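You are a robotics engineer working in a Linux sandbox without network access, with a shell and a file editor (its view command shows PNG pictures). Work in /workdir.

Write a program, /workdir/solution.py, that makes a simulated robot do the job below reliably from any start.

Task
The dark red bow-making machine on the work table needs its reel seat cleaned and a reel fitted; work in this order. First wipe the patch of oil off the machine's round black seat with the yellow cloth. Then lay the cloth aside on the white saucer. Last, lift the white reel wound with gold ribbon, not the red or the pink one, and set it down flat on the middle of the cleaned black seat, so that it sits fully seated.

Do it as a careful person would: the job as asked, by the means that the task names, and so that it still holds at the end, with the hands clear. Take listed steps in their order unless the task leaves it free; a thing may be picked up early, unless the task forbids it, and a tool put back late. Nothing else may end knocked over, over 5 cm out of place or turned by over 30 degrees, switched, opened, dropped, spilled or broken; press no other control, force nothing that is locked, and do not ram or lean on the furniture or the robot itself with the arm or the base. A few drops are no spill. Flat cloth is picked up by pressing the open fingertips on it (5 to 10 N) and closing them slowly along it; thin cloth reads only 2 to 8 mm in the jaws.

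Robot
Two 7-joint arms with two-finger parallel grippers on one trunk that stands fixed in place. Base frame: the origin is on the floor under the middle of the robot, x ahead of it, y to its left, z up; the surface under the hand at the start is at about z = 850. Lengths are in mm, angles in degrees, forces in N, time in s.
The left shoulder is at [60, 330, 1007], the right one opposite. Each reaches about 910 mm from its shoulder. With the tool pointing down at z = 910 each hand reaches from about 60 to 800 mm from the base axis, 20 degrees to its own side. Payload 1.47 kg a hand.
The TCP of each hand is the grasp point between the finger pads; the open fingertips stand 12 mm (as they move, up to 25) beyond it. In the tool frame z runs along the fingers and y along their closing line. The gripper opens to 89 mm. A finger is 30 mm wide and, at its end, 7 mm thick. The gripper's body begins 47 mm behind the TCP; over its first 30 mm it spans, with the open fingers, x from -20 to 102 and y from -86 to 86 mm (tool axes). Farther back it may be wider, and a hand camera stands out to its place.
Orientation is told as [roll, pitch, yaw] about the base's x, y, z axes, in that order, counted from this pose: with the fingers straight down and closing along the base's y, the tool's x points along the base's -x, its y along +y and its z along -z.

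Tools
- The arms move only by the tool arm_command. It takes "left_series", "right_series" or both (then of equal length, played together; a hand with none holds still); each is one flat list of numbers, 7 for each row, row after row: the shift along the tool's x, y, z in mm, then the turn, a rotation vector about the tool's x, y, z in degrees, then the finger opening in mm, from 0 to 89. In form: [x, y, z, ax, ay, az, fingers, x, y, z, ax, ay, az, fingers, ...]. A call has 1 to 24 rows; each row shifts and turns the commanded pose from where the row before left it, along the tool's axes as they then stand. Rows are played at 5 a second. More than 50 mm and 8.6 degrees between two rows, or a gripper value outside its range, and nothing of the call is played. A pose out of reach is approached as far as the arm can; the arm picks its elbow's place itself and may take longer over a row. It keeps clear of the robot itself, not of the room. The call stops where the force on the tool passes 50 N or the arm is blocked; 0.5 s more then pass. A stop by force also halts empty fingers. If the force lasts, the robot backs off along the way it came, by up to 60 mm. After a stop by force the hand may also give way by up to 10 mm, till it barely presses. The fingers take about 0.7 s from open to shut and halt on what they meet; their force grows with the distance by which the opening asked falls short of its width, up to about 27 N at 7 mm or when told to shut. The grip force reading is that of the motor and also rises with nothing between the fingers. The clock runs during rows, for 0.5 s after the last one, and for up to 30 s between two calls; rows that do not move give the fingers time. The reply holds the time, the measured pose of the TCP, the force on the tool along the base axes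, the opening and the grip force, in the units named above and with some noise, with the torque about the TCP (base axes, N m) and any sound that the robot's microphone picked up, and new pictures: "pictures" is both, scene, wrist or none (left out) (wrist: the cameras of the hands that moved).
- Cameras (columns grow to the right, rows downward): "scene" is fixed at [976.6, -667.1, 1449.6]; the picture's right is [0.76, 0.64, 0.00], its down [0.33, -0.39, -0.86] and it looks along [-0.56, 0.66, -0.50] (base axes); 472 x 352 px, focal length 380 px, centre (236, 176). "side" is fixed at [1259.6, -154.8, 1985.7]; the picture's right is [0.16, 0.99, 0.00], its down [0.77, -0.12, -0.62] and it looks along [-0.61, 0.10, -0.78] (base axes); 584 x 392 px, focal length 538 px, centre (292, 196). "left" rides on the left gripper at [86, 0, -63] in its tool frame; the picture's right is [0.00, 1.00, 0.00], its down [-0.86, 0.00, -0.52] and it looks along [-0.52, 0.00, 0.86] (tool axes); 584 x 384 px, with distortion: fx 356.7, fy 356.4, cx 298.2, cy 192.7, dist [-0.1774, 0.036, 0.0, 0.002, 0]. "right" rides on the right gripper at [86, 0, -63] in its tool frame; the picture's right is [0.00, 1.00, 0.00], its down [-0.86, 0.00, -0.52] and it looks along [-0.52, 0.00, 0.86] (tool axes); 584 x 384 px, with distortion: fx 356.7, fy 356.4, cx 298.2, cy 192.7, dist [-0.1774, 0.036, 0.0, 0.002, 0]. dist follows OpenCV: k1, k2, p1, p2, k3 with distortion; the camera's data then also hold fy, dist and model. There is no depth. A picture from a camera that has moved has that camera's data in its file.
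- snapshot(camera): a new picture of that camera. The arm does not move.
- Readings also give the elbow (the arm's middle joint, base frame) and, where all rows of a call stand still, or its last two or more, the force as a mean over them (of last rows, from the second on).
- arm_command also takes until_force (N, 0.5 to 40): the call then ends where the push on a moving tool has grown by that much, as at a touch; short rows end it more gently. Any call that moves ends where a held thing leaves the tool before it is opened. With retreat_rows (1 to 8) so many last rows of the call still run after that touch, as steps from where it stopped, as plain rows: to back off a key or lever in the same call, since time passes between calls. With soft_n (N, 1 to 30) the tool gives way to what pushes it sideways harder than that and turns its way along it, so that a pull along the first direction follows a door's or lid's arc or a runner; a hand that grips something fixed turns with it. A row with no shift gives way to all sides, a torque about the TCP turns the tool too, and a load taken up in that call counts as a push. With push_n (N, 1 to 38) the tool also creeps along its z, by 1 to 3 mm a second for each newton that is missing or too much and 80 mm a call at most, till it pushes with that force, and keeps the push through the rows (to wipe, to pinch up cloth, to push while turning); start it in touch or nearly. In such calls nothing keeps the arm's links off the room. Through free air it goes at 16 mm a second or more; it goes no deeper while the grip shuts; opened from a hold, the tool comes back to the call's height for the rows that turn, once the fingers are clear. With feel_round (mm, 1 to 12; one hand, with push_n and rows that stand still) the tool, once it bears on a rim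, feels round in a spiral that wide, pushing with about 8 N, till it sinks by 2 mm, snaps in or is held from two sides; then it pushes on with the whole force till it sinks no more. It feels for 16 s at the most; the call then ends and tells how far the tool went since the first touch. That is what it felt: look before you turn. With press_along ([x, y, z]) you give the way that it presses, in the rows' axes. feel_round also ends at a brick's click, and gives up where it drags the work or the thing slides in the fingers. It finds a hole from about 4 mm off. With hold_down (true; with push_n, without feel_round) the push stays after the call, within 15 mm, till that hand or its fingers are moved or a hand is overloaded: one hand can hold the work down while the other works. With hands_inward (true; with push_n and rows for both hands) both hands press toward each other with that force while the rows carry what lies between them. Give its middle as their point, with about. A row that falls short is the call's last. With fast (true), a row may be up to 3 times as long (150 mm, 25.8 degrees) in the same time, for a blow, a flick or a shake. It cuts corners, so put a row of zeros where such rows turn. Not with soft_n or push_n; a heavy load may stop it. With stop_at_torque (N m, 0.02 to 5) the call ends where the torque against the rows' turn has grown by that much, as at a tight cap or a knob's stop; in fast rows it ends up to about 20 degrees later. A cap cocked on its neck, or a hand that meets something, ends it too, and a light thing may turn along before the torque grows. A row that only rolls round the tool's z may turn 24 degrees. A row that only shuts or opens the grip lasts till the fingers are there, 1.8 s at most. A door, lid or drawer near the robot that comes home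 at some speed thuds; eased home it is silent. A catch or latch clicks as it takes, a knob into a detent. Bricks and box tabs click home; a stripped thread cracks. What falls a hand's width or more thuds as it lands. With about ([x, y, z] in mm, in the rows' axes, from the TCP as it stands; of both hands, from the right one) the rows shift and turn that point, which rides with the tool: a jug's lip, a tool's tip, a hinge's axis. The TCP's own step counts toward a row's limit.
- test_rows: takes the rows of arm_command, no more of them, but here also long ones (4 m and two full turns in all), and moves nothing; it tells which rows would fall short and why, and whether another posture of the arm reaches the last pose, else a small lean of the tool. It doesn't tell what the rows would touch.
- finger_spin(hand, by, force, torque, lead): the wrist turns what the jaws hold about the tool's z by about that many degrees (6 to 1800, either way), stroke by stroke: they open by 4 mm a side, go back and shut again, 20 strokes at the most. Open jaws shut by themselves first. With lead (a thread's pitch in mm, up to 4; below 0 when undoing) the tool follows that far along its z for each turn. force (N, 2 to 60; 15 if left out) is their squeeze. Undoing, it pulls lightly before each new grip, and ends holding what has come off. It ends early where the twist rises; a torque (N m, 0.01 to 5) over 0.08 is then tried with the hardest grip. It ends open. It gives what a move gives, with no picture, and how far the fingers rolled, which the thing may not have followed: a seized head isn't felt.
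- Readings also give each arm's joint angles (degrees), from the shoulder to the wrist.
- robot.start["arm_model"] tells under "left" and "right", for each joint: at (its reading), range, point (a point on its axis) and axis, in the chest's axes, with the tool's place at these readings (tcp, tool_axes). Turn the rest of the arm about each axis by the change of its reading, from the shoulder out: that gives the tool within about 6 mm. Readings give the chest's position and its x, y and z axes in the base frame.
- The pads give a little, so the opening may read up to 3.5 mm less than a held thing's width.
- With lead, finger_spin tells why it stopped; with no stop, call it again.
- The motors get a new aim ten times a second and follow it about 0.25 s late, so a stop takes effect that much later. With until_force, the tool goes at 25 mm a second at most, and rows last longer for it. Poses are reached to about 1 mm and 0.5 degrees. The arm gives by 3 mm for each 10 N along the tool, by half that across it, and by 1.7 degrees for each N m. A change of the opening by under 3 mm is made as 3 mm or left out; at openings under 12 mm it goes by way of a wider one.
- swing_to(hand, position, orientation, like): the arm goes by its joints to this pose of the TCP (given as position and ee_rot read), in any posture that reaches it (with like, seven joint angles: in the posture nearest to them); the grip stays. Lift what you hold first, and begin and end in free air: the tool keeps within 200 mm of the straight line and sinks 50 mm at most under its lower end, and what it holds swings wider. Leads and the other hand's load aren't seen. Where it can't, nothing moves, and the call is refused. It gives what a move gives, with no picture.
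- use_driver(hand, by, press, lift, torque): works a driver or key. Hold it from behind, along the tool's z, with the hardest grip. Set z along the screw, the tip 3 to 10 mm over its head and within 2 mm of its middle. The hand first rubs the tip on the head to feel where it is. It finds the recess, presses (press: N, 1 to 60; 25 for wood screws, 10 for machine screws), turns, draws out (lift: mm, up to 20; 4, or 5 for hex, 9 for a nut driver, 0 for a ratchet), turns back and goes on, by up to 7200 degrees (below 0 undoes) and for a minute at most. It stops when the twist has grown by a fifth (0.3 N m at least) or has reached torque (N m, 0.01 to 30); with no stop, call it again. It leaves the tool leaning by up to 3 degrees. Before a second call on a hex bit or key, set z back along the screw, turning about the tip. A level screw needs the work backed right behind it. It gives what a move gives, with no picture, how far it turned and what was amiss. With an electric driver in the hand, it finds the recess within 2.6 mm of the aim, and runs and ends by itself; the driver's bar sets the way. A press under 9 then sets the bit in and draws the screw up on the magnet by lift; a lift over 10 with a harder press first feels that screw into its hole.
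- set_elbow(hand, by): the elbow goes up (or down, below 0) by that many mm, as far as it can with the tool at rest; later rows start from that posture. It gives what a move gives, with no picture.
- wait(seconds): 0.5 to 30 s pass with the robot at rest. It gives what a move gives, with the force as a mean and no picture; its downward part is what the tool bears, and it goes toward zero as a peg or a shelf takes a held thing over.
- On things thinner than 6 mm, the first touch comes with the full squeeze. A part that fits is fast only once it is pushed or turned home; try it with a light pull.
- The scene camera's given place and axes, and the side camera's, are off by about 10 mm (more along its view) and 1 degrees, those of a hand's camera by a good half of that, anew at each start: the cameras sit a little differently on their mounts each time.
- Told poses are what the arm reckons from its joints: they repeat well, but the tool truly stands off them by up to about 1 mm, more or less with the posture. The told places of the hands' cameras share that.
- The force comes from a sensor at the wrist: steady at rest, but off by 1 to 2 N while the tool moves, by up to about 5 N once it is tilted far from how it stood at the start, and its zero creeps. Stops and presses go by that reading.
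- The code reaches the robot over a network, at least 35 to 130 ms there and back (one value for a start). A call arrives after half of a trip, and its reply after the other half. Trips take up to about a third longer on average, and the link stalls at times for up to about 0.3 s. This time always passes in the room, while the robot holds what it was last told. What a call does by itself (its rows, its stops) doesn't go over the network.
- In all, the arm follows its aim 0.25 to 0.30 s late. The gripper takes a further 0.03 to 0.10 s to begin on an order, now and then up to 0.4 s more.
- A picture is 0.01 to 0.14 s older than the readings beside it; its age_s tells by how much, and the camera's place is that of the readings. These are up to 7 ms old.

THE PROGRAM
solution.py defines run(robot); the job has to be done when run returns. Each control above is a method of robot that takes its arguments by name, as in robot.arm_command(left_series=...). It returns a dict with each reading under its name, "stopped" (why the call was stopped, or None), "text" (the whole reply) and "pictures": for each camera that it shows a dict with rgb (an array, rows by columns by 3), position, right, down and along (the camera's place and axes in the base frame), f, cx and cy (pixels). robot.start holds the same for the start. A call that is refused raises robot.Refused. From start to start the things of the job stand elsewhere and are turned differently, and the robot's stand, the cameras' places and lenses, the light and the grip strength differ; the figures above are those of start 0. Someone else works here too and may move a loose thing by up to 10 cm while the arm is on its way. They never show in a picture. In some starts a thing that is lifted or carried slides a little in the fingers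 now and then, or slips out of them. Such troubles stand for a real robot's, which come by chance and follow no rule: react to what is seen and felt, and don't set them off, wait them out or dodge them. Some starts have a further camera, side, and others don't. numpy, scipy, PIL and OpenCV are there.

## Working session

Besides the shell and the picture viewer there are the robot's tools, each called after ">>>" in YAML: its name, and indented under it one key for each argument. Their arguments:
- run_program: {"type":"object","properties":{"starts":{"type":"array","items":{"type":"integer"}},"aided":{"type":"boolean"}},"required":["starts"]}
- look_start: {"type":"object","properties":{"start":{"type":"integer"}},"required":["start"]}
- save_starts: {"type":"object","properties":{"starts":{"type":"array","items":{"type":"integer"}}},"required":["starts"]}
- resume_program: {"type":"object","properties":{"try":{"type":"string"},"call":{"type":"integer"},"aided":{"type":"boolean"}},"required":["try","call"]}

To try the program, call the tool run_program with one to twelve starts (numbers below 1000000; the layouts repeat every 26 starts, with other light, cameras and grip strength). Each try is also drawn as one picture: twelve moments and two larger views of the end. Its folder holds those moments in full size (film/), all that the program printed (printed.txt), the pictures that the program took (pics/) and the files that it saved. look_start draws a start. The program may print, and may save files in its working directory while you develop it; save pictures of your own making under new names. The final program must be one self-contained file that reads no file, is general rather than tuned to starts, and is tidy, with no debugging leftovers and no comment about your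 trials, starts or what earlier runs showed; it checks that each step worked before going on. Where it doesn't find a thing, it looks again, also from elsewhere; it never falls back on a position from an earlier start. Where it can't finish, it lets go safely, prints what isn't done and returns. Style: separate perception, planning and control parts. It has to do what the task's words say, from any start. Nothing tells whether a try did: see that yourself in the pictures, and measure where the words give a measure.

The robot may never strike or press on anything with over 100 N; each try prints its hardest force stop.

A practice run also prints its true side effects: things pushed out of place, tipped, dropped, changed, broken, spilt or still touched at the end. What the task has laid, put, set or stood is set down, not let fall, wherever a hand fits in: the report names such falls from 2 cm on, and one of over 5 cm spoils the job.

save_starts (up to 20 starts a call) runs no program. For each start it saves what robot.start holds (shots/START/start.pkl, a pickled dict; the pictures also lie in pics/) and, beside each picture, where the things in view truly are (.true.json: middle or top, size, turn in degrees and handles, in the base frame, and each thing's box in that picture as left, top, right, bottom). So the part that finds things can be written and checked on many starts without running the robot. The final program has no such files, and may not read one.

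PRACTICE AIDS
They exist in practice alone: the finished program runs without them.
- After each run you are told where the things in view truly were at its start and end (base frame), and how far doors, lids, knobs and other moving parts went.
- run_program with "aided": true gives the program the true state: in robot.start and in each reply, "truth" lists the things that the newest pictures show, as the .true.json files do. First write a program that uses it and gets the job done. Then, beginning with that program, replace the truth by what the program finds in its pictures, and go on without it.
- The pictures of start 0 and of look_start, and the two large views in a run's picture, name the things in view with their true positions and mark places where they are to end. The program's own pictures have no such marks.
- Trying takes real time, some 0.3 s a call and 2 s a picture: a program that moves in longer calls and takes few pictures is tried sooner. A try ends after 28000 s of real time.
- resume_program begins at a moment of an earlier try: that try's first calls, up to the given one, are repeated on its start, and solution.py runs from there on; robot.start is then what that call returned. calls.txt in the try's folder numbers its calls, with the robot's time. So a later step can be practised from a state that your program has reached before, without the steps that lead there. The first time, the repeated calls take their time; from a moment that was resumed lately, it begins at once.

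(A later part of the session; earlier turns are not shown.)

```bash
cd /workdir && cat build.sh && wc -l src/*.py && cat src/a_head.py src/b_perc.py
```

```text
#!/bin/bash
cd /workdir
python - "$@" <<'P'
import sys,glob
parts=[open(f).read().strip('\n') for f in sorted(glob.glob('src/*.py'))]
s='\n\n\n'.join(parts)+'\n'
for extra in sys.argv[1:]: s+=open(f'dev/{extra}.py').read()
open('solution.py','w').write(s)
P
python -c "import ast;ast.parse(open('/workdir/solution.py').read())" && wc -l solution.py
   65 src/a_head.py
  425 src/b_perc.py
  251 src/c_plan.py
  104 src/d_ctrl.py
  312 src/e_job.py
 1157 total
"""Wipe the oil off the bow maker's seat, lay the cloth on the saucer, seat the gold reel.

Lengths are in mm, angles in degrees and forces in N; places are in the base frame.
The file has four parts: perception, planning, control and the job's steps.
"""
from dataclasses import dataclass
from functools import partial
from itertools import product

import cv2
import numpy as np
from scipy.optimize import least_squares
from scipy.spatial.transform import Rotation

UP = np.array([0.0, 0.0, 1.0])

# The things' own measures.
TABLE_Z = 850.0
SEAT_RADIUS, SEAT_WALL, SEAT_OVER_TABLE = 49.3, 4.5, 20.0
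SAUCER_RADIUS, SAUCER_HEIGHT = 74.5, 20.0
REEL_RADIUS, REEL_HEIGHT, FLANGE, RIBBON_RADIUS, HOLE_RADIUS = 34.0, 28.0, 1.2, 31.2, 6.6
CLOTH_AREA = 177.0 ** 2


class Setback(Exception):
    """A try went wrong in a way that another try may mend."""


class Failure(Exception):
    """A step cannot be finished."""


def heading(angle):
    """The level unit vector (or vectors) at this angle from the base's x axis."""
    angle = np.radians(angle)
    return np.stack([np.cos(angle), np.sin(angle), np.zeros_like(angle)], axis=-1)


def azimuth(vector):
    return float(np.degrees(np.arctan2(vector[1], vector[0])))


def level_distance(a, b):
    return np.linalg.norm((np.asarray(a) - b)[..., :2], axis=-1)


def wrapped(angle, period=360.0):
    return (angle + period / 2) % period - period / 2


def turn(rotation_vector):
    return Rotation.from_rotvec(rotation_vector, degrees=True).as_matrix()


def turn_vector(matrix):
    return Rotation.from_matrix(matrix).as_rotvec(degrees=True)


def tipping(axis):
    """The rotation vector that tips the vertical over to this unit axis."""
    hinge = np.cross(UP, axis)
    sine = np.linalg.norm(hinge)
    return hinge * np.degrees(np.arctan2(sine, axis[2])) / max(sine, 1e-9)


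# ======================================================================================
# Perception
# ======================================================================================

WOOD_RGB = np.array([220.0, 183.0, 137.0])
WORK_AREA = ((150.0, 1080.0), (-750.0, 750.0))


def white_balance(rgb):
    """Channel gains that give the wooden table top its usual colour."""
    smooth = cv2.GaussianBlur(rgb.astype(np.float32), (0, 0), 1.0)
    hue, sat, val = cv2.split(cv2.cvtColor(smooth / 255, cv2.COLOR_RGB2HSV))
    wood = (hue > 22) & (hue < 46) & (sat > 0.2) & (sat < 0.52) & (val > 0.45)
    return WOOD_RGB / np.median(smooth[wood], axis=0) if wood.mean() > 0.03 else np.ones(3)


class Camera:
    """A camera's place and lens; `mount` is its shift and turn from the told place."""

    def __init__(self, picture, mount=np.zeros(6)):
        told = np.array([picture["right"], picture["down"], picture["along"]], float).T
        self.origin = np.asarray(picture["position"], float) + told @ mount[:3]
        self.axes = told @ turn(mount[3:])
        self.lens = np.array([[picture["f"], 0, picture["cx"] - 0.5],
                              [0, picture.get("fy", picture["f"]), picture["cy"] - 0.5],
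                              [0, 0, 1.0]])
        self.dist = np.asarray(picture.get("dist", np.zeros(5)), float)

    def project(self, points):
        """Pixels of points; those behind the camera or far aside fall outside the picture."""
        x, y, depth = np.moveaxis((points - self.origin) @ self.axes, -1, 0)
        ahead = np.hypot(x, y) < 1.6 * depth
        depth = np.where(ahead, depth, np.inf)
        x, y = x / depth, y / depth
        k1, k2, p1, p2, k3 = self.dist
        r2 = x * x + y * y
        radial = 1 + r2 * (k1 + r2 * (k2 + r2 * k3))
        bent = np.stack([x * radial + 2 * p1 * x * y + p2 * (r2 + 2 * x * x),
                         y * radial + 2 * p2 * x * y + p1 * (r2 + 2 * y * y)], axis=-1)
        pixels = bent * np.diag(self.lens)[:2] + self.lens[:2, 2]
        return np.where(ahead[..., None], pixels, -1000.0)


class View(Camera):
    """A white-balanced picture, with masks of the colours that matter."""

    def __init__(self, picture, gains, mount=np.zeros(6)):
        super().__init__(picture, mount)
        self.picture = picture
        rgb = cv2.GaussianBlur((picture["rgb"] * gains).astype(np.float32), (0, 0), 0.7)
        hue, sat, val = cv2.split(cv2.cvtColor(rgb / 255, cv2.COLOR_RGB2HSV))
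        hue = wrapped(hue)
        red, green, blue = cv2.split(rgb)
        self.blue, self.redness, self.yellowness = blue, red - green, green - blue
        self.yellow = (hue > 41) & (hue < 64) & (sat > 0.43) & (val > 0.25)
        self.gold = (hue > 32) & (hue < 54) & (sat > 0.55) & (val > 0.2)
        self.white = (sat < 0.14) & (val > 0.6) | (sat < 0.24) & (blue > 195) & (hue > 0)
        self.dark_red = (hue > -22) & (hue < 12) & (sat > 0.22) & (sat < 0.76) & (val > 0.22) & (green < 150)
        self.pink = (hue > -60) & (hue < -4) & (sat > 0.14) & (sat < 0.45) & (green > 110)
        self.grey = (np.abs(red - green) < 20) & (green < 190)
        self.wood = (hue > 24) & (hue < 41) & (sat > 0.24) & (sat < 0.55) & (val > 0.4)

    @staticmethod
    def read(image, pixels):
        """Values of an image at a 2-D array of pixels; NaN outside the picture."""
        return cv2.remap(image.astype(np.float32), pixels.astype(np.float32), None, cv2.INTER_LINEAR,
                         borderMode=cv2.BORDER_CONSTANT, borderValue=np.nan)

    def sample(self, image, points):
        return self.read(image, self.project(points))


class TopView:
    """A view redrawn on a level grid at height z."""

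    def __init__(self, view, z, area=WORK_AREA, step=3.0):
        xs, ys = (np.arange(low, high, step) for low, high in area)
        self.points = np.stack(np.broadcast_arrays(xs[:, None], ys[None], float(z)), axis=-1)
        self.pixels = view.project(self.points)
        self.seen = np.isfinite(View.read(view.blue, self.pixels))
        self.step = step

    def draw(self, image):
        return np.nan_to_num(View.read(image, self.pixels))

    def ring_share(self, mask, inner, outer):
        """For each grid point, the share that a mask has of the visible part of a ring round it."""
        reach = np.arange(-(outer // self.step), outer // self.step + 1) * self.step
        radius = np.hypot(reach[:, None], reach[None])
        ring = ((radius >= inner) & (radius <= outer)).astype(np.float32)
        ring /= ring.sum()
        total, seen = (cv2.filter2D(layer, -1, ring, borderType=cv2.BORDER_CONSTANT)
                       for layer in (self.draw(mask), self.seen.astype(np.float32)))
        return total / np.maximum(seen, 0.7)

    def peaks(self, score, least, count=6):
        """The best places of a score map, well apart, as (score, point) pairs."""
        score, found = score.copy(), []
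        while len(found) < count and score.max() > least:
            best = np.unravel_index(score.argmax(), score.shape)
            near = level_distance(self.points, self.points[best]) < 50
            summit = near & (score > 0.93 * score[best])
            found.append((float(score[best]), self.points[summit].mean(axis=0)))
            score[near] = 0
        return found


def best_places(spot, views):
    """The three likeliest places, well apart, that a spotting function finds in the views."""
    ranked = [point for _, point in sorted((pair for view in views for pair in spot(view)), key=lambda pair: -pair[0])]
    return [point for number, point in enumerate(ranked)
            if all(level_distance(point, better) > 60 for better in ranked[:number])][:3]


def square_round(centre, half):
    return [(value - half, value + half) for value in centre[:2]]


# ----------------------------------- round things' rims -----------------------------------

ALL_ROUND = np.arange(0.0, 360.0, 5.0)


@dataclass
class Disc:
    """A round thing, given by the middle of its top face and its axis."""
    top: np.ndarray
    axis: np.ndarray

    @property
    def tilt(self):
        return float(np.linalg.norm(tipping(self.axis)))

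    def place(self, points):
        """From the thing's own frame to the base frame."""
        return self.top + points @ turn(tipping(self.axis)).T

    def own(self, point):
        return (point - self.top) @ turn(tipping(self.axis))


@dataclass
class Rim:
    """An arc of a Disc across which `image` changes outwards by at least `contrast` a pixel."""
    image: np.ndarray
    contrast: float
    radius: float
    depth: object
    angles: np.ndarray

    def points(self, ahead=0.0):
        return self.radius * heading(self.angles + ahead) - np.multiply.outer(self.depth, UP)


@dataclass
class Outline:
    """Points of a Disc, each with the edge pixel and the edge normal found for it."""
    points: np.ndarray
    pixels: np.ndarray
    normals: np.ndarray

    def misses(self, camera, disc):
        return np.sum((camera.project(disc.place(self.points)) - self.pixels) * self.normals, axis=1)


def trace_rim(view, disc, rim, reach):
    """The fields of an Outline for the strongest edges within `reach` mm of a rim."""
    pixels = view.project(disc.place(rim.points()))
    tangents = view.project(disc.place(rim.points(1.0))) - pixels
    normals = tangents[:, ::-1] * [-1, 1] / np.maximum(np.linalg.norm(tangents, axis=1), 1e-6)[:, None]
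    span = max(3.0, min(reach, 0.75 * rim.radius) * view.lens[0, 0] / np.linalg.norm(disc.top - view.origin))
    offsets = np.arange(-span - 1, span + 1.25, 0.5)
    profiles = View.read(rim.image, pixels[:, None] + normals[:, None] * offsets[None, :, None])
    slopes = np.nan_to_num(profiles[:, 2:] - profiles[:, :-2]) / rim.contrast
    offsets = offsets[1:-1]
    best = (slopes * (1 - 0.5 * (offsets / span) ** 2)).argmax(axis=1)
    strength = slopes[np.arange(len(best)), best]
    close = np.abs(offsets[None] - offsets[best][:, None]) <= 2.0
    weights = close * np.maximum(slopes - 0.5 * strength[:, None], 0) + 1e-9
    pixels = pixels + normals * ((weights * offsets).sum(axis=1) / weights.sum(axis=1))[:, None]
    return [field[strength > 1] for field in (rim.points(), pixels, normals)]


def fit_disc(view, rims_of, guess, slack, reaches):
    """Fit a Disc to its rims' edges; `slack` is how far x, y, z and the two tilts may be off.

    Returns the disc, the outline that agrees with it and that outline's share of the rims.
    """
    def posed(unknowns):
        return Disc(unknowns[:3], turn([*unknowns[3:], 0.0]) @ UP)

    unknowns = first = np.concatenate([guess.top, tipping(guess.axis)[:2]])
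    for reach in reaches:
        disc = posed(unknowns)
        rims = rims_of(view, disc)
        outline = Outline(*map(np.concatenate, zip(*(trace_rim(view, disc, rim, reach) for rim in rims))))
        if len(outline.points) < 15:
            return guess, outline, 0.0
        unknowns = least_squares(lambda x: np.concatenate([outline.misses(view, posed(x)), (x - first) / slack]),
                                 unknowns, loss="cauchy", f_scale=reach / 2.5, max_nfev=30).x
    disc = posed(unknowns)
    agree = np.abs(outline.misses(view, disc)) < 2.0
    outline = Outline(outline.points[agree], outline.pixels[agree], outline.normals[agree])
    return disc, outline, agree.sum() / sum(len(rim.angles) for rim in rims)


LYING_FLAT = np.array([50.0, 50.0, 5.0, 0.02, 0.02])
ANY_WAY = np.array([20.0, 20.0, 20.0, 10.0, 10.0])


# ---------------------------------------- the seat ----------------------------------------

def spot_seat(view):
    """Places of a grey disc in a dark red plate, as (score, point) pairs."""
    top = TopView(view, TABLE_Z + SEAT_OVER_TABLE)
    score = (top.ring_share(view.grey, 15, SEAT_RADIUS - 5)
             * top.ring_share(view.dark_red, SEAT_RADIUS + 5, SEAT_RADIUS + 18))
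    return top.peaks(score, 0.5)


def seat_rims(view, seat):
    """The seat's silhouette, which takes in its wall where that faces the camera."""
    wall_shows = heading(ALL_ROUND) @ seat.own(view.origin) > SEAT_RADIUS
    return [Rim(view.redness, 4.0, SEAT_RADIUS, SEAT_WALL * wall_shows, ALL_ROUND)]


def fit_seat(view, guess):
    """The middle of the seat as this view has it and the seat's outline, or None."""
    seat, outline, share = fit_disc(view, seat_rims, Disc(guess, UP), LYING_FLAT, (16.0, 7.0, 4.0, 3.0))
    return (seat.top, outline) if share > 0.55 and abs(seat.top[2] - guess[2]) < 30 else None


def calibrate(outlines, seat):
    """A hand camera's mount error and the seat's middle, from (picture, seat outline) pairs."""
    mount_slack, slack = np.array([4.0, 4.0, 8.0, 0.5, 0.5, 0.5]), np.array([50.0, 50.0, 1.5])

    def residuals(unknowns):
        mount, centre, swell = unknowns[:6], unknowns[6:9], unknowns[9]
        misses = [outline.misses(Camera(picture, mount), Disc(centre, UP)) - swell for picture, outline in outlines]
        return np.concatenate([np.concatenate(misses) / 3, mount / mount_slack, (centre - seat) / slack, [swell / 0.4]])

    best = least_squares(residuals, np.concatenate([np.zeros(6), seat, [0.0]])).x
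    return best[:6], best[6:9]


def housing_direction(views, seat):
    """The way from the seat to the machine's housing, along the edges of the base plate."""
    tops = [TopView(view, seat[2] - SEAT_WALL, square_round(seat, 200), 2.0) for view in views]
    radius = level_distance(tops[0].points, seat)
    votes, red, seen = 0.0, 0.0, 1e-6
    for view, top in zip(views, tops):
        plate, table = (cv2.GaussianBlur(top.draw(mask), (0, 0), 2.0) for mask in (view.dark_red, view.wood))
        along_x, along_y = np.gradient(plate)
        rim = (table > 0.15) & (radius < 125)
        votes += np.sum((np.hypot(along_x, along_y) * np.exp(4j * np.arctan2(along_y, along_x)))[rim])
        red, seen = red + plate, seen + top.seen
    ways = np.degrees(np.angle(votes)) / 4 + np.array([0.0, 90.0, 180.0, -90.0])
    spots = [level_distance(tops[0].points, seat + 150 * heading(way)) < 30 for way in ways]
    return float(ways[np.argmax([red[spot].sum() / (seen[spot].sum() + 1) for spot in spots])])


def find_oil(view, seat):
    """A point for each oily square millimetre of the seat; None if the seat is hidden."""
    top = TopView(view, seat[2], square_round(seat, SEAT_RADIUS), 1.0)
    face = level_distance(top.points, seat) < SEAT_RADIUS - 3
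    if not top.seen[face].all() or top.draw(view.yellow & (view.redness + view.yellowness > 60))[face].sum() > 10:
        return None
    yellowness = cv2.GaussianBlur(top.draw(view.yellowness), (0, 0), 1.2)
    oily = face & (yellowness > max(np.median(yellowness[face]), 0) + 7)
    oily = cv2.morphologyEx(oily.astype(np.uint8), cv2.MORPH_OPEN, np.ones((2, 2), np.uint8)) > 0
    return top.points[oily]


# ---------------------------------- the cloth and the saucer ----------------------------------

@dataclass
class Cloth:
    """The cloth as seen from above."""
    points: np.ndarray
    area: float

    @property
    def flat(self):
        return self.area > 0.72 * CLOTH_AREA

    @property
    def centre(self):
        return self.points.mean(axis=0)

    @property
    def direction(self):
        """The direction of its longer side."""
        _, (length, width), angle = cv2.minAreaRect(self.points[:, :2].astype(np.float32))
        return angle + 90.0 * (width > length)

    def nearest(self, point):
        return self.points[level_distance(self.points, point).argmin()]


def find_cloth(view, z):
    """The largest yellow patch, drawn at height z, or None."""
    top = TopView(view, z)
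    mask = (top.draw(view.yellow) > 0.5).astype(np.uint8)
    mask = cv2.morphologyEx(mask, cv2.MORPH_CLOSE, np.ones((3, 3), np.uint8))
    mask = cv2.morphologyEx(mask, cv2.MORPH_OPEN, np.ones((5, 5), np.uint8))
    count, labels, stats, _ = cv2.connectedComponentsWithStats(mask)
    if count < 2:
        return None
    patch = labels == 1 + stats[1:, cv2.CC_STAT_AREA].argmax()
    cloth = Cloth(top.points[patch], patch.sum() * top.step ** 2)
    return cloth if cloth.area > 0.14 * CLOTH_AREA else None


def spot_cloth(view):
    cloth = find_cloth(view, TABLE_Z)
    return [] if cloth is None else [(min(cloth.area / CLOTH_AREA, 1.0), cloth.centre)]


def measure_cloth(view, _guess):
    """The cloth, drawn higher if it is bunched up."""
    cloth = find_cloth(view, TABLE_Z)
    return cloth if cloth is None or cloth.flat else find_cloth(view, TABLE_Z + 18)


def cloth_lies_there(view, cloth):
    """Whether a close view still shows the cloth where it was measured."""
    yellow, other = (np.nansum(view.sample(mask, cloth.points[None, ::4]))
                     for mask in (view.yellow, view.wood | view.pink | view.white))
    return yellow > (5.0 if cloth.flat else 1.5) * other


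def near_paper(view, point):
    """Whether the pink tissue paper shows round the point."""
    around = point + np.multiply.outer([40.0, 60.0, 80.0], heading(ALL_ROUND))
    return np.nan_to_num(view.sample(view.pink, around)).mean() > 0.1


def cloth_hangs(view, tcp):
    """Whether there is yellow right under the fingertips."""
    below = tcp - np.multiply.outer(np.arange(35.0, 60.0, 5.0), UP)
    around = below[:, None] + 10 * heading(ALL_ROUND[::6])
    return np.nan_to_num(view.sample(view.yellow, around)).mean() > 0.3


def cloth_share_on(view, saucer):
    """How much of the cloth lies on the saucer; nothing if it is far off the middle."""
    cloth = find_cloth(view, saucer[2])
    if cloth is None or level_distance(cloth.centre, saucer) > 40:
        return 0.0
    return float(np.mean(level_distance(cloth.points, saucer) < SAUCER_RADIUS + 3))


def spot_saucer(view):
    """Places of a white disc of the saucer's size, which the cloth may partly cover."""
    top = TopView(view, TABLE_Z + SAUCER_HEIGHT)
    white = top.ring_share(view.white, 0, SAUCER_RADIUS - 6)
    covered = top.ring_share(view.white | view.yellow, 0, SAUCER_RADIUS - 6)
    outside = top.ring_share(view.white, SAUCER_RADIUS + 6, SAUCER_RADIUS + 22)
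    table = top.ring_share(view.wood, SAUCER_RADIUS + 6, SAUCER_RADIUS + 40)
    return top.peaks(covered ** 2 * (1 - outside) ** 2 * np.clip(white / 0.25, 0, 1) * np.clip(table / 0.15, 0, 1), 0.4)


def saucer_rims(view, saucer):
    return [Rim(view.blue - np.abs(view.redness), -6.0, SAUCER_RADIUS, 0.0, ALL_ROUND)]


def fit_saucer(view, guess):
    """The middle of the saucer's rim, or None if no such rim is near the guess."""
    saucer, _, share = fit_disc(view, saucer_rims, Disc(guess, UP), LYING_FLAT, (22.0, 10.0, 5.0, 3.0))
    return saucer.top if share > 0.33 and abs(saucer.top[2] - guess[2]) < 22 else None


# ---------------------------------------- the reel ----------------------------------------

def near_side(view, reel, half):
    """Angles round the reel within `half` of the side that faces the camera."""
    return azimuth(reel.own(view.origin)) + np.arange(-half, half + 1, 4.0)


def gold_share(view, reel):
    """How much of the winding looks gold where the upper flange doesn't hide it."""
    arc = RIBBON_RADIUS * heading(near_side(view, reel, 40))
    band = reel.place(arc[None] - np.multiply.outer([13.0, 16.0, 19.0, 22.0], UP)[:, None])
    return float(np.nan_to_num(view.sample(view.gold, band)).mean())


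def spot_reel(view):
    """Places of a white flange of the reel's size over a gold winding, on the table or raised."""
    found = []
    for z in TABLE_Z + REEL_HEIGHT + np.array([0.0, 22.0]):
        top = TopView(view, z, step=2.5)
        score = (top.ring_share(view.white, 10, REEL_RADIUS - 4)
                 * (1 - top.ring_share(view.white, REEL_RADIUS + 4, REEL_RADIUS + 12)))
        found += [(value * gold_share(view, Disc(point, UP)), point) for value, point in top.peaks(score, 0.45, 12)]
    return [pair for pair in found if pair[0] > 0.2]


def reel_rims(view, reel, goldness):
    """The edges of the gold winding and, where the top face shows, its far rim and its hole."""
    eye = reel.own(view.origin)
    half = min(76.0, np.degrees(np.arccos(min(REEL_RADIUS / np.hypot(*eye[:2]), 0.7))) - 4)
    rims = [Rim(goldness, 5.0, REEL_RADIUS, FLANGE, near_side(view, reel, half)),
            Rim(goldness, -5.0, RIBBON_RADIUS, REEL_HEIGHT - FLANGE, near_side(view, reel, half - 12))]
    if eye[2] > 0.25 * np.linalg.norm(eye):
        rims += [Rim(view.blue, -6.0, REEL_RADIUS, 0.0, near_side(view, reel, 84) + 180),
                 Rim(view.blue, 6.0, HOLE_RADIUS, 0.0, ALL_ROUND[::3])]
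    return rims


def fit_reel(view, guess):
    """The gold reel as a Disc, from one close and slanting view, or None.

    Hue tells the winding's edges apart from others; brightness then places them more sharply.
    """
    reel, _, _ = fit_disc(view, partial(reel_rims, goldness=view.yellowness), guess, ANY_WAY, (12.0, 8.0, 5.0))
    reel, _, share = fit_disc(view, partial(reel_rims, goldness=-view.blue), reel, ANY_WAY, (2.5, 2.0, 1.5))
    height = reel.top[2] - REEL_HEIGHT - TABLE_Z
    return reel if share > 0.7 and gold_share(view, reel) > 0.6 and -15 < height < 90 else None


def measure_reel(view, guess):
    """The gold reel near a place, lying flat or leaning on something; or None."""
    axes = [UP] + [turn(25 * heading(way)) @ UP for way in (0.0, 90.0, 180.0, 270.0)]
    return next(filter(None, (fit_reel(view, Disc(guess, axis)) for axis in axes)), None)
```

```bash
cd /workdir && cat src/c_plan.py src/d_ctrl.py
```

```text
# ======================================================================================
# Planning
# ======================================================================================
# A pose is [x, y, z, roll, pitch, yaw]. Its yaw is not wrapped, so it also tells which way
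# round the wrist is wound.

POINTING_DOWN = np.diag([-1.0, 1.0, -1.0])
CAMERA_IN_TOOL = np.array([86.0, 0.0, -63.0])
SAFE_Z = TABLE_Z + 215          # a hand at this height passes over everything on the table
CLOTH_CARRY_Z = TABLE_Z + 145   # the hanging cloth passes over the low things
OPEN, REEL_APPROACH_GAP = 89.0, 84.0


def posed(position, yaw, tilt=0.0):
    """The pose with the fingers tilted towards `yaw`; the hand's camera trails behind them."""
    return np.array([*position, 0.0, -tilt, yaw])


def tool_axes(pose):
    return Rotation.from_euler("xyz", pose[3:], degrees=True).as_matrix() @ POINTING_DOWN


def shifted(pose, shift):
    return np.concatenate([pose[:3] + shift, pose[3:]])


def backed(pose, distance):
    return shifted(pose, -distance * tool_axes(pose)[:, 2])


def raised(pose, z):
    return shifted(pose, max(z - pose[2], 0.0) * UP)


def turned(pose, rotation_vector, about):
    rotation = turn(rotation_vector)
    angles = Rotation.from_matrix(rotation @ tool_axes(pose) @ POINTING_DOWN).as_euler("xyz", degrees=True)
    angles[2] = pose[5] + wrapped(angles[2] - pose[5])
    return np.concatenate([about + rotation @ (pose[:3] - about), angles])


def steps_along(start, waypoints, step):
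    """Poses from the start through the waypoints, at most `step` mm and 8 degrees apart."""
    poses = [start]
    for goal in waypoints:
        span = goal - poses[-1]
        count = int(np.ceil(max(np.linalg.norm(span[:3]) / step, np.abs(span[3:]).sum() / 8)))
        poses.extend(np.linspace(poses[-1], goal, count + 1)[1:])
    return poses


def viewpoint(point, yaw, tilt, z=SAFE_Z):
    """The pose at height z whose camera has the point a little above the picture's middle."""
    pose = posed(point, yaw, tilt)
    camera = tool_axes(pose) @ CAMERA_IN_TOOL
    back = (z + camera[2] - point[2]) * np.tan(np.radians(tilt + 24))
    return raised(shifted(pose, -back * heading(yaw) - camera * [1, 1, 0]), z)


@dataclass
class Reach:
    """What one arm can reach; `sense` is 1 for the left arm and -1 for the right."""
    shoulder: np.ndarray
    sense: int

    def bearing(self, point):
        return azimuth(point[:3] - self.shoulder)

    def wound(self, yaw, point):
        """The yaw as the wrist reaches it; the wrist's end stops lie along the arm's bearing."""
        return self.bearing(point) + self.sense * (self.sense * (yaw - self.bearing(point)) % 360)

    def stretch(self, pose):
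        """The distance from the shoulder to the wrist's centre."""
        along = tool_axes(pose)[:, 2]
        out = pose[:3] - 247 * along - self.shoulder
        across = out - along * (out @ along)
        return np.linalg.norm(out - 76 * across / np.linalg.norm(across))

    def allows(self, pose):
        return self.stretch(pose) < 642 and 10 < self.sense * (pose[5] - self.bearing(pose)) < 350

    def leaned(self, pose):
        """The pose with its fingers leaning outwards just enough to be within reach."""
        for lean in np.arange(0.0, 56.0, 2.0):
            leaning = turned(pose, lean * heading(self.bearing(pose) - 90), pose[:3])
            if self.stretch(leaning) < 638:
                return leaning
        raise Setback("a place is out of reach")


def hand_points(opening):
    """Corners of the fingers, the body and the camera, in the tool frame."""
    finger = opening / 2
    corners = [(15, finger + 7, 22), (15, finger + 15, -8), (15, finger + 28, -38), (20, finger + 45, -75),
               (20, 20, -50), (20, 40, -75), (38, 55, -125), (45, 45, -175)]
    points = [(x * i, y * j, z) for x, y, z in corners for i in (-1, 1) for j in (-1, 1)]
    bulges = [(x, y, z) for x, z in ((-59, -87), (-59, -127), (70, -72), (112, -72), (112, -107)) for y in (-15, 15)]
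    return np.array(points + bulges, float)


@dataclass
class Machine:
    """The bow maker. Its own frame is on the seat, with x towards the housing."""
    seat: np.ndarray
    way: float

    # Opposite corners of boxes round the ribbon guide, the housing with its gear, and the crank.
    BOXES = np.array([[[50, -45, -20], [90, 36, 105]],
                      [[75, -75, -20], [175, 62, 137]],
                      [[175, -40, -20], [280, 70, 150]]])

    def place(self, points):
        return self.seat + np.asarray(points) @ turn(self.way * UP).T

    def own(self, points):
        return (points - self.seat) @ turn(self.way * UP)

    def clears(self, poses, opening, margin=10.0):
        """Whether the hand stays off the machine's raised parts in all these poses."""
        points = self.own(np.concatenate([pose[:3] + hand_points(opening) @ tool_axes(pose).T for pose in poses]))
        outside = np.maximum(self.BOXES[:, 0] - points[:, None], points[:, None] - self.BOXES[:, 1])
        return np.linalg.norm(np.maximum(outside, 0), axis=-1).min() > margin


def route(reach, start, goal, level):
    """Waypoints up to the level, across, and down to the goal."""
    return [reach.leaned(raised(start, level)), reach.leaned(raised(goal, level)), goal]


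def lookout(reach, point, least_tilt, aside, other_hand):
    """A high pose, away from the other hand, from which a hand's camera sees the point; or None."""
    for tilt in np.arange(least_tilt, 46.0, 5.0):
        pose = viewpoint(point, reach.bearing(point) + aside * reach.sense, tilt)
        if reach.allows(pose) and level_distance(pose[:3], other_hand[:3]) > 230:
            return pose
    return None


def calibration_poses(reach, machine):
    """Views of the seat from several sides and distances."""
    poses = [viewpoint(machine.seat, reach.wound(machine.way + aside, machine.seat), tilt, z)
             for aside, tilt, z in ((-70, 0, SAFE_Z), (70, -20, SAFE_Z), (0, -15, SAFE_Z), (0, 25, TABLE_Z + 130))]
    return [pose for pose in poses if reach.allows(pose)]


def free_pose(reach, machine, point, yaws, opening):
    """A pose at the point that is within reach and clear of the machine, or None.

    Of the given yaws it takes one near the yaw of the wiping, with little lean to the side.
    """
    poses = [reach.leaned(posed(point, reach.wound(yaw, point))) for yaw in yaws]
    usable = [pose for pose in poses if reach.allows(pose)
              and machine.clears(steps_along(pose, [raised(pose, SAFE_Z)], 20.0), opening)]
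    wiping_yaw = reach.wound(machine.way, machine.seat)
    return min(usable, key=lambda pose: abs(pose[5] - wiping_yaw) + 2 * abs(pose[3]), default=None)


def cloth_grasp(reach, machine, cloth):
    """A pose on the cloth, as near its middle as the machine lets the hand, and closing across it."""
    aligned = cloth.direction + np.arange(0.0, 360.0, 90.0 if cloth.flat else 180.0)
    for back in (0.0, 20.0, 40.0, 60.0):
        point = cloth.nearest(cloth.centre - back * heading(machine.way)) + 20 * UP
        for yaws in (aligned, machine.way + ALL_ROUND[::3]):
            grasp = free_pose(reach, machine, point, yaws, OPEN)
            if grasp is not None:
                return grasp
    raise Setback("there is no way to take hold of the cloth")


def wiping_strokes(machine, oil):
    """Ends of strokes to and fro over the oil; the shut fingertips are 30 mm long across them."""
    spots = machine.own(np.vstack([oil, machine.seat]))
    low, high = spots.min(axis=0), spots.max(axis=0)
    right, left = np.clip(low[1] - 5, -36, -12), np.clip(high[1] + 5, 12, 36)
    first, last = np.clip(low[0] + 3, -34, -8), np.clip(high[0], 4, 11)
    lanes = np.linspace(first, last, int(np.ceil((last - first) / 8)) + 1)
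    strokes = [(lane, side, 0.0) for number, lane in enumerate(lanes)
               for side in ((right, left) if number % 2 else (left, right))]
    return machine.place(strokes + strokes[-2::-1])


def reel_grasp(reel, yaw, tilt):
    """The pose that has the upper flange between the pads, with the fingertips off the ground."""
    return turned(posed(reel.top - 4 * heading(yaw), yaw, tilt), tipping(reel.axis), reel.top)


def reel_grasp_angles(reach, machine, reel, barred):
    """The yaw and tilt to take the reel with, keeping away from the barred yaws; or None."""
    bearing = reach.bearing(reel.top)
    yaws = bearing + reach.sense * np.arange(14.0, 200.0, 12.0)
    if level_distance(reel.top, machine.seat) < 200:
        yaws = sorted(yaws, key=lambda yaw: abs(yaw - reach.wound(machine.way, machine.seat)))
    for yaw in yaws:
        if any(abs(wrapped(yaw - other, 180.0)) < 30 for other in barred):
            continue
        for tilt in np.arange(15.0, 46.0, 2.0):
            grasp = reel_grasp(reel, yaw, tilt)
            way = steps_along(shifted(grasp, 25 * UP), [grasp, backed(grasp, 110)], 20.0)
            if all(map(reach.allows, way)) and machine.clears(way, REEL_APPROACH_GAP):
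                return yaw, tilt
    return None


def carried(reel, before, after):
    """Where a reel is that the hand has carried from one pose to another."""
    rotation = tool_axes(after) @ tool_axes(before).T
    return Disc(after[:3] + rotation @ (reel.top - before[:3]), rotation @ reel.axis)


def after_sliding(reel, earlier, now):
    """The held reel, moved as it has moved between two sightings from the same hand."""
    if earlier is None or now is None:
        return now or reel
    shift, axis = now.top - earlier.top, reel.axis + now.axis - earlier.axis
    if np.linalg.norm(shift) < 2.5 and np.linalg.norm(axis - reel.axis) < 0.05:
        return reel
    return Disc(reel.top + shift, axis / np.linalg.norm(axis))


def seating_pose(reach, machine, pose, reel):
    """The pose that stands the reel, as it is held at `pose`, on the middle of the seat.

    A reel that sits askew in the fingers is righted as far as there is room.
    """
    for share in (1.0, 0.5, 0.0):
        righted = turned(pose, -share * tipping(reel.axis), reel.top)
        seated = turned(righted, (machine.way - righted[5]) * UP, reel.top)
        seated[:3] += machine.seat + REEL_HEIGHT * UP - reel.top
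        seated[5] = reach.wound(seated[5], machine.seat)
        if reach.allows(seated) and machine.clears([seated], REEL_APPROACH_GAP):
            break
    return seated


def carrying_way(reach, machine, saucer, start, seated):
    """A way that ends above the seat and keeps the reel low, so that a slip does no harm."""
    side = machine.own(start[:3])[1]
    for lift, margin in product((20.0, 50.0), (14.0, 6.0)):
        last = shifted(seated, lift * UP)
        first = reach.leaned(raised(start, max(last[2], start[2] + 15)))
        gates = [np.concatenate([machine.place([x, y, last[2] - machine.seat[2]]), (first + share * (last - first))[3:]])
                 for x in (-20, -70) for y in (np.clip(side, -110, 110), side) for share in (0.8, 1.0, 0.4, 0.0)]
        for way in [[first, last]] + [[first, gate, last] for gate in gates]:
            poses = steps_along(first, way[1:], 15.0)
            over_saucer = min(level_distance(pose[:3], saucer) for pose in poses) < SAUCER_RADIUS + REEL_RADIUS + 15
            if over_saucer and lift < 40:
                continue
            if all(map(reach.allows, poses)) and machine.clears(poses, 2 * REEL_RADIUS, margin):
                return way
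    return route(reach, start, shifted(seated, 20 * UP), SAFE_Z)
# ======================================================================================
# Control
# ======================================================================================

FAST, CAREFUL, SLOW = 42.0, 20.0, 5.0   # mm a row
MOST_ROWS = 24
LEAST_GAP = {"cloth": 0.5, "reel": 59.0}   # a narrower finger gap means that the thing is not held


class Rig:
    """The robot's latest readings, its cameras, and where things were last."""

    def __init__(self, robot):
        self.robot, self.readings = robot, robot.start
        self.gains = {name: white_balance(picture["rgb"]) for name, picture in robot.start["pictures"].items()}
        self.mounts = {name: np.zeros(6) for name in self.gains}
        self.fixed_cameras = [name for name in self.gains if name not in ("left", "right")]
        self.places = {}

    def look(self, camera):
        picture = self.robot.snapshot(camera=camera)["pictures"][camera]
        return View(picture, self.gains[camera], self.mounts[camera])

    def note(self, name, place):
        """Remember a thing's place; returns whether it is still where it was last."""
        before, self.places[name] = self.places.get(name), place
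        return before is not None and level_distance(before, place) < 8


class Arm:
    """One arm, moved by absolute poses. It notices when a held thing slips out."""

    def __init__(self, rig, side):
        self.rig, self.side = rig, side
        sense = 1 if side == "left" else -1
        self.reach = Reach(np.asarray(rig.readings["chest position"]) + [60.0, 330.0 * sense, 0.0], sense)
        self.opening, self.held = OPEN, None

    @property
    def pose(self):
        position, (roll, pitch, yaw) = np.asarray(self.reading("position")), self.reading("ee_rot")
        return np.array([*position, roll, pitch, self.reach.wound(yaw, position)])

    @property
    def gap(self):
        return self.reading("finger_gap")

    def reading(self, name):
        return self.rig.readings[f"{self.side}_{name}"]

    def look(self):
        return self.rig.look(self.side)

    def play(self, poses, openings, **options):
        """Step through poses that begin with the present one; returns why it stopped, or None."""
        rows = [[*(after[:3] - before[:3]) @ tool_axes(before), *turn_vector(tool_axes(before).T @ tool_axes(after)), gap]
                for before, after, gap in zip(poses, poses[1:], np.clip(openings, 0.0, OPEN))]
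        for first in range(0, len(rows), MOST_ROWS):
            part = rows[first:first + MOST_ROWS]
            self.rig.readings = self.rig.robot.arm_command(**{f"{self.side}_series": np.ravel(part).tolist()}, **options)
            self.opening = part[-1][-1]
            if self.held and self.gap < LEAST_GAP[self.held]:
                raise Setback(f"the {self.give_up_hold()} slipped out of the fingers")
            if self.rig.readings["stopped"]:
                break
        return self.rig.readings["stopped"]

    def follow(self, waypoints, step, **options):
        """Go through the waypoints and come to rest; returns why it stopped early, or None."""
        poses = steps_along(self.pose, waypoints, step)
        poses += poses[-1:] * 2
        return self.play(poses, [self.opening] * len(poses), **options)

    def move(self, *waypoints, step=FAST, **options):
        stopped = self.follow(waypoints, step, **options)
        if stopped:
            raise Setback(f"the {self.side} hand was {stopped}")

    def feel(self, *waypoints, force):
        """Move slowly until the hand meets something; returns whether it did."""
        return bool(self.follow(waypoints, SLOW, until_force=force))

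    def back_off(self, distance):
        self.move(backed(self.pose, distance), step=CAREFUL)

    def fingers(self, *openings, **options):
        self.play([self.pose] * (len(openings) + 1), openings, **options)

    def give_up_hold(self):
        """Note that the held thing is now below the hand; returns its name."""
        name, self.held = self.held, None
        self.rig.note(name, np.append(self.pose[:2], TABLE_Z + 25))
        return name

    def release(self, opening):
        """Open the fingers gradually."""
        if self.held:
            self.give_up_hold()
        self.fingers(*np.linspace(self.gap, opening, 4), opening)

    def put_down(self):
        """Set the held thing down where it is."""
        self.feel(shifted(self.pose, (TABLE_Z - self.pose[2]) * UP), force=3.0)
        self.release(OPEN)
```

```bash
cd /workdir && cat src/e_job.py
```

```text
# ======================================================================================
# The job
# ======================================================================================

TRIES = 12
SWEEP = [np.array([x, y, TABLE_Z])
         for x, ys in ((500, (300, 100, -100, -300, -500)), (780, (-400, -150, 100, 350))) for y in ys]


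class Job:
    """One hand wipes and lays the cloth aside; the other inspects the seat and fits the reel.

    Each step raises Setback when it has not worked, and can be run again from where it left off.
    """

    def __init__(self, robot):
        self.rig = Rig(robot)
        self.arms = [Arm(self.rig, "left"), Arm(self.rig, "right")]
        self.wiper = self.fitter = self.machine = self.oil = self.cloth_home = None
        self.missed_cloth = self.reel_set_down = False
        self.barred_yaws = []

    # ------------------------------------- moving about -------------------------------------

    def other(self, arm):
        return self.arms[arm is self.arms[0]]

    def nearest_arm(self, point):
        return min(self.arms, key=lambda arm: level_distance(arm.reach.shoulder, point))

    def resting_pose(self, arm):
        """Out of the other hand's way: the cloth waits over its first place, an empty hand high up."""
        if arm.held == "cloth":
            return raised(self.cloth_home, CLOTH_CARRY_Z)
        sense = arm.reach.sense
        return posed([370.0, 440.0 * sense, TABLE_Z + 300], sense * np.clip(sense * arm.pose[5], 45.0, 300.0))

    def go(self, arm, goal):
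        way = route(arm.reach, arm.pose, goal, CLOTH_CARRY_Z)
        if arm.held != "cloth" or not self.machine.clears(steps_along(arm.pose, way, 20.0), 0.0):
            way = route(arm.reach, arm.pose, goal, SAFE_Z)
        arm.move(*way, step=CAREFUL if arm.held else FAST)

    def withdraw(self, *arms):
        for arm in arms:
            if np.linalg.norm((self.resting_pose(arm) - arm.pose)[:3]) > 15:
                self.go(arm, self.resting_pose(arm))

    def travel(self, arm, goal):
        self.withdraw(self.other(arm))
        self.go(arm, goal)

    def look_from(self, arm, pose):
        self.travel(arm, pose)
        return arm.look()

    # ------------------------------------- finding things -------------------------------------

    def look_at(self, point, arm, tilt, aside=22.0):
        """A view of the point from the given hand or else the nearer one; None if it can't get one."""
        arm = arm or self.nearest_arm(point)
        pose = lookout(arm.reach, point, tilt, aside, self.resting_pose(self.other(arm)))
        return None if pose is None else self.look_from(arm, pose)

    def guesses(self, name, spot, arm):
        """Likely places of a thing: where it was last, then by the fixed cameras, then by a sweep."""
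        if name in self.rig.places:
            yield self.rig.places[name]
        self.withdraw(*self.arms)
        yield from best_places(spot, [self.rig.look(camera) for camera in self.rig.fixed_cameras])
        for point in SWEEP:
            view = self.look_at(point, arm, 15.0)
            if view is not None:
                yield from best_places(spot, [view])

    def search(self, name, spot, measure, arm=None, tilt=0.0):
        """Look closely at each likely place of a thing; returns what `measure` finds, and the view."""
        for point in self.guesses(name, spot, arm):
            for aside in (22.0, 35.0, 80.0):
                view = self.look_at(point, arm, tilt, aside)
                close = [place for place in best_places(spot, [view] if view else []) if level_distance(place, point) < 200]
                if not close:
                    continue
                aimed_at, point = point, close[0]
                if level_distance(point, aimed_at) < 45 and (found := measure(view, point)) is not None:
                    return found, view
        raise Failure(f"the {name} is nowhere to be seen")

    def survey(self):
        """Find the machine, give the hands their parts and calibrate the fitter's camera on the seat."""
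        (seat, _), view = self.search("seat", spot_seat, fit_seat)
        seat[2] = TABLE_Z + SEAT_OVER_TABLE
        self.fitter = self.nearest_arm(seat)
        self.wiper = self.other(self.fitter)
        poses = calibration_poses(self.fitter.reach, Machine(seat, housing_direction([view], seat)))
        views = [self.look_from(self.fitter, pose) for pose in poses]
        outlines = [(view.picture, fit[1]) for view in views if (fit := fit_seat(view, seat))]
        if len(outlines) < 2:
            raise Setback("the seat could not be measured")
        self.rig.mounts[self.fitter.side], seat = calibrate(outlines, seat)
        self.machine = Machine(seat, housing_direction(views, seat))

    def inspect_seat(self):
        """Look for oil on the seat from two angles, since glare may hide it from one."""
        seat, arm = self.machine.seat, self.fitter
        yaw = arm.reach.wound(self.machine.way, seat)
        views = [self.look_from(arm, viewpoint(seat, yaw, 25.0, seat[2] + 115))]
        arm.move(viewpoint(seat, yaw, 0.0, seat[2] + 125))
        views.append(arm.look())
        patches = [find_oil(view, seat) for view in views]
        if any(patch is None for patch in patches):
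            raise Setback("the seat is covered")
        if not any((fit := fit_seat(view, seat)) and level_distance(fit[0], seat) < 5 for view in views):
            self.survey()
            raise Setback("the seat was not where it had been")
        self.oil = max(patches, key=len)

    # ---------------------------------------- the cloth ----------------------------------------

    def take_cloth(self):
        """Pinch up a flat cloth by pressing on it; take a bunched one without, to spare what is under it."""
        arm = self.wiper
        arm.release(OPEN)
        cloth, view = self.search("cloth", spot_cloth, measure_cloth, arm)
        seen_twice = self.rig.note("cloth", cloth.centre)
        grasp = cloth_grasp(arm.reach, self.machine, cloth)
        self.travel(arm, shifted(grasp, 65 * UP))
        if not (seen_twice or cloth_lies_there(arm.look(), cloth)):
            raise Setback("the cloth is no longer where it was")
        if not arm.feel(shifted(grasp, (TABLE_Z - grasp[2]) * UP), force=4.0):
            raise Setback("the fingers felt nothing under the cloth")
        if not (seen_twice or cloth_lies_there(arm.look(), cloth)):
            raise Setback("the cloth is no longer where it was")
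        closing = [*np.linspace(OPEN - 6, 0.0, 15), 0.0, 0.0]
        if cloth.flat or (self.missed_cloth and not near_paper(view, cloth.centre)):
            arm.fingers(OPEN, OPEN, OPEN, *closing, push_n=7.0)
        else:
            arm.back_off(14.0)
            arm.fingers(*closing)
        arm.move(arm.reach.leaned(raised(arm.pose, CLOTH_CARRY_Z)), step=CAREFUL)
        self.missed_cloth = arm.gap < LEAST_GAP["cloth"]
        if self.missed_cloth:
            raise Setback("the fingers missed the cloth")
        arm.held = "cloth"
        if not cloth_hangs(arm.look(), arm.pose[:3]):
            arm.put_down()
            raise Setback("the fingers took something other than the cloth")
        if self.cloth_home is None:
            self.cloth_home = grasp

    def rub_seat(self):
        """Bring the cloth in from the seat's free side, wipe under a steady push and go back out."""
        arm, machine = self.wiper, self.machine
        yaw = arm.reach.wound(machine.way, machine.seat)
        strokes = wiping_strokes(machine, self.oil)
        gate = arm.reach.leaned(posed(machine.place([-50, 0, 75]), yaw))
        above = arm.reach.leaned(posed(strokes[0] + 55 * UP, yaw))
        self.travel(arm, gate)
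        arm.move(above, step=CAREFUL)
        if not arm.feel(shifted(above, -40 * UP), force=4.0):
            raise Setback("the cloth did not reach the seat")
        touch = shifted(above, (arm.pose[2] - above[2]) * UP)
        arm.move(*[shifted(touch, stroke - strokes[0]) for stroke in strokes], step=9.0, push_n=8.0)
        arm.move(shifted(arm.pose, 25 * UP), gate, step=CAREFUL)

    def wipe_seat(self):
        if self.machine is None:
            self.survey()
        if self.oil is None:
            self.inspect_seat()
        if not self.wiper.held:
            self.take_cloth()
        self.rub_seat()
        self.inspect_seat()
        if len(self.oil) > 3:
            raise Setback(f"{len(self.oil)} square millimetres of oil are left")

    def lay_cloth(self):
        arm = self.wiper
        if not arm.held:
            self.take_cloth()
        saucer, _ = self.search("saucer", spot_saucer, fit_saucer, self.fitter)
        seen_twice = self.rig.note("saucer", saucer)
        above = free_pose(arm.reach, self.machine, saucer + 75 * UP, self.machine.way + ALL_ROUND[::3], 40.0)
        if above is None:
            raise Setback("the hand has no room over the saucer")
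        seen = fit_saucer(self.look_from(arm, above), saucer)
        if not (seen_twice or (seen is not None and level_distance(seen, saucer) < 18)):
            raise Setback("the saucer is no longer where it was")
        if not arm.feel(shifted(above, -80 * UP), force=2.5):
            raise Setback("the cloth did not reach the saucer")
        arm.move(shifted(arm.pose, 4 * UP), step=SLOW)
        arm.release(40.0)
        arm.move(above, step=CAREFUL)
        arm.release(OPEN)
        view = self.look_from(arm, arm.reach.leaned(viewpoint(saucer, above[5], 0.0)))
        seen = fit_saucer(view, saucer)
        if seen is None:
            seen, view = self.search("saucer", spot_saucer, fit_saucer, self.fitter)
        if cloth_share_on(view, seen) < 0.82:
            raise Setback("the cloth does not lie on the saucer")

    def check_cloth(self):
        """See that the cloth still lies on the saucer, and lay it again if not."""
        saucer, view = self.search("saucer", spot_saucer, fit_saucer, self.fitter)
        if self.wiper.held or cloth_share_on(view, saucer) < 0.55:
            self.lay_cloth()

    # ---------------------------------------- the reel ----------------------------------------

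    def take_reel(self, reel):
        """Close in on the reel, looking again on the way, and grip it; returns it as it is held."""
        arm = self.fitter
        angles = reel_grasp_angles(arm.reach, self.machine, reel, self.barred_yaws)
        if angles is None:
            self.barred_yaws = []
            raise Setback("there is no way to take hold of the reel")
        self.barred_yaws.append(angles[0])
        arm.release(REEL_APPROACH_GAP)
        self.travel(arm, backed(reel_grasp(reel, *angles), 110))
        for distance in (65, 35, 0):
            reel = fit_reel(arm.look(), reel)
            if reel is None:
                raise Setback("the reel is no longer where it was")
            grasp = reel_grasp(reel, *angles)
            touched = arm.feel(backed(grasp, distance + 15), backed(grasp, distance), force=5.0)
            if touched and np.linalg.norm((arm.pose - grasp)[:3]) > 6:
                raise Setback("something is in the fingers' way")
        arm.fingers(78.0, 74.0, 70.0, 66.0, 55.0, 55.0)
        if abs(arm.gap - 2 * REEL_RADIUS) > 7:
            arm.release(OPEN)
            raise Setback("the fingers missed the reel")
        arm.held, self.barred_yaws, self.reel_set_down = "reel", [], False
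        closing_line = tool_axes(arm.pose)[:, 1]
        return Disc(reel.top - closing_line * ((reel.top - arm.pose[:3]) @ closing_line), reel.axis)

    def set_reel(self, reel):
        """Carry the held reel to the seat, see how it sits in the fingers, lower it and let go."""
        arm, machine = self.fitter, self.machine
        grasp, gripped = arm.pose, fit_reel(arm.look(), reel)
        first, *rest = carrying_way(arm.reach, machine, self.rig.places["saucer"], grasp,
                                    seating_pose(arm.reach, machine, grasp, reel))
        if arm.feel(first, force=9.0):
            raise Setback("the reel does not come free")
        if arm.feel(*rest, force=9.0):
            arm.move(arm.reach.leaned(shifted(arm.pose, 45 * UP)), step=SLOW)
            if arm.feel(*[arm.reach.leaned(raised(pose, arm.pose[2])) for pose in rest], force=9.0):
                raise Setback("the reel's way is blocked")
        reel, gripped = carried(reel, grasp, arm.pose), gripped and carried(gripped, grasp, arm.pose)
        reel = after_sliding(reel, gripped, fit_reel(arm.look(), gripped or reel))
        seated = seating_pose(arm.reach, machine, arm.pose, reel)
        if not arm.feel(shifted(seated, 12 * UP), shifted(seated, -12 * UP), force=3.0):
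            raise Setback("the reel did not reach the seat")
        arm.release(OPEN)
        self.reel_set_down = True

    def is_seated(self, reel):
        miss = reel.top - REEL_HEIGHT * reel.axis - self.machine.seat
        return np.hypot(*miss[:2]) < 3.5 and abs(miss[2]) < 6 and reel.tilt < 5

    def seat_reel(self):
        arm = self.fitter
        reel, _ = self.search("reel", spot_reel, measure_reel, arm, tilt=20.0)
        if not self.rig.note("reel", reel.top):
            self.barred_yaws = []
        if self.reel_set_down and self.is_seated(reel):
            return
        try:
            self.set_reel(self.take_reel(reel))
        finally:
            if arm.held:
                arm.put_down()
            if arm.pose[2] < CLOTH_CARRY_Z:
                arm.back_off(80.0)
        reel = fit_reel(arm.look(), Disc(self.machine.seat + REEL_HEIGHT * UP, UP))
        if reel is None or not self.is_seated(reel):
            raise Setback("the reel does not sit on the middle of the seat")

    def finish(self):
        """Set down what is still held and take the hands clear."""
        for arm in self.arms:
            if arm.held:
                arm.put_down()
            self.withdraw(arm)


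def persist(robot, name, step):
    """Try a step until it works; returns whether it did."""
    for _ in range(TRIES):
        try:
            step()
            return True
        except (Setback, robot.Refused) as setback:
            print(f"While {name}: {setback}.")
        except Failure as failure:
            print(f"While {name}: {failure}.")
            break
    return False


def run(robot):
    job = Job(robot)
    steps = [("wiping the seat", job.wipe_seat),
             ("laying the cloth on the saucer", job.lay_cloth),
             ("seating the gold reel", job.seat_reel),
             ("checking the cloth", job.check_cloth)]
    while steps and persist(robot, *steps[0]):
        steps.pop(0)
    undone = [name for name, _ in steps]
    if not persist(robot, "taking the hands clear", job.finish):
        undone.append("taking the hands clear")
    print(f"Not done: {', '.join(undone)}." if undone else "The job is done.")
```

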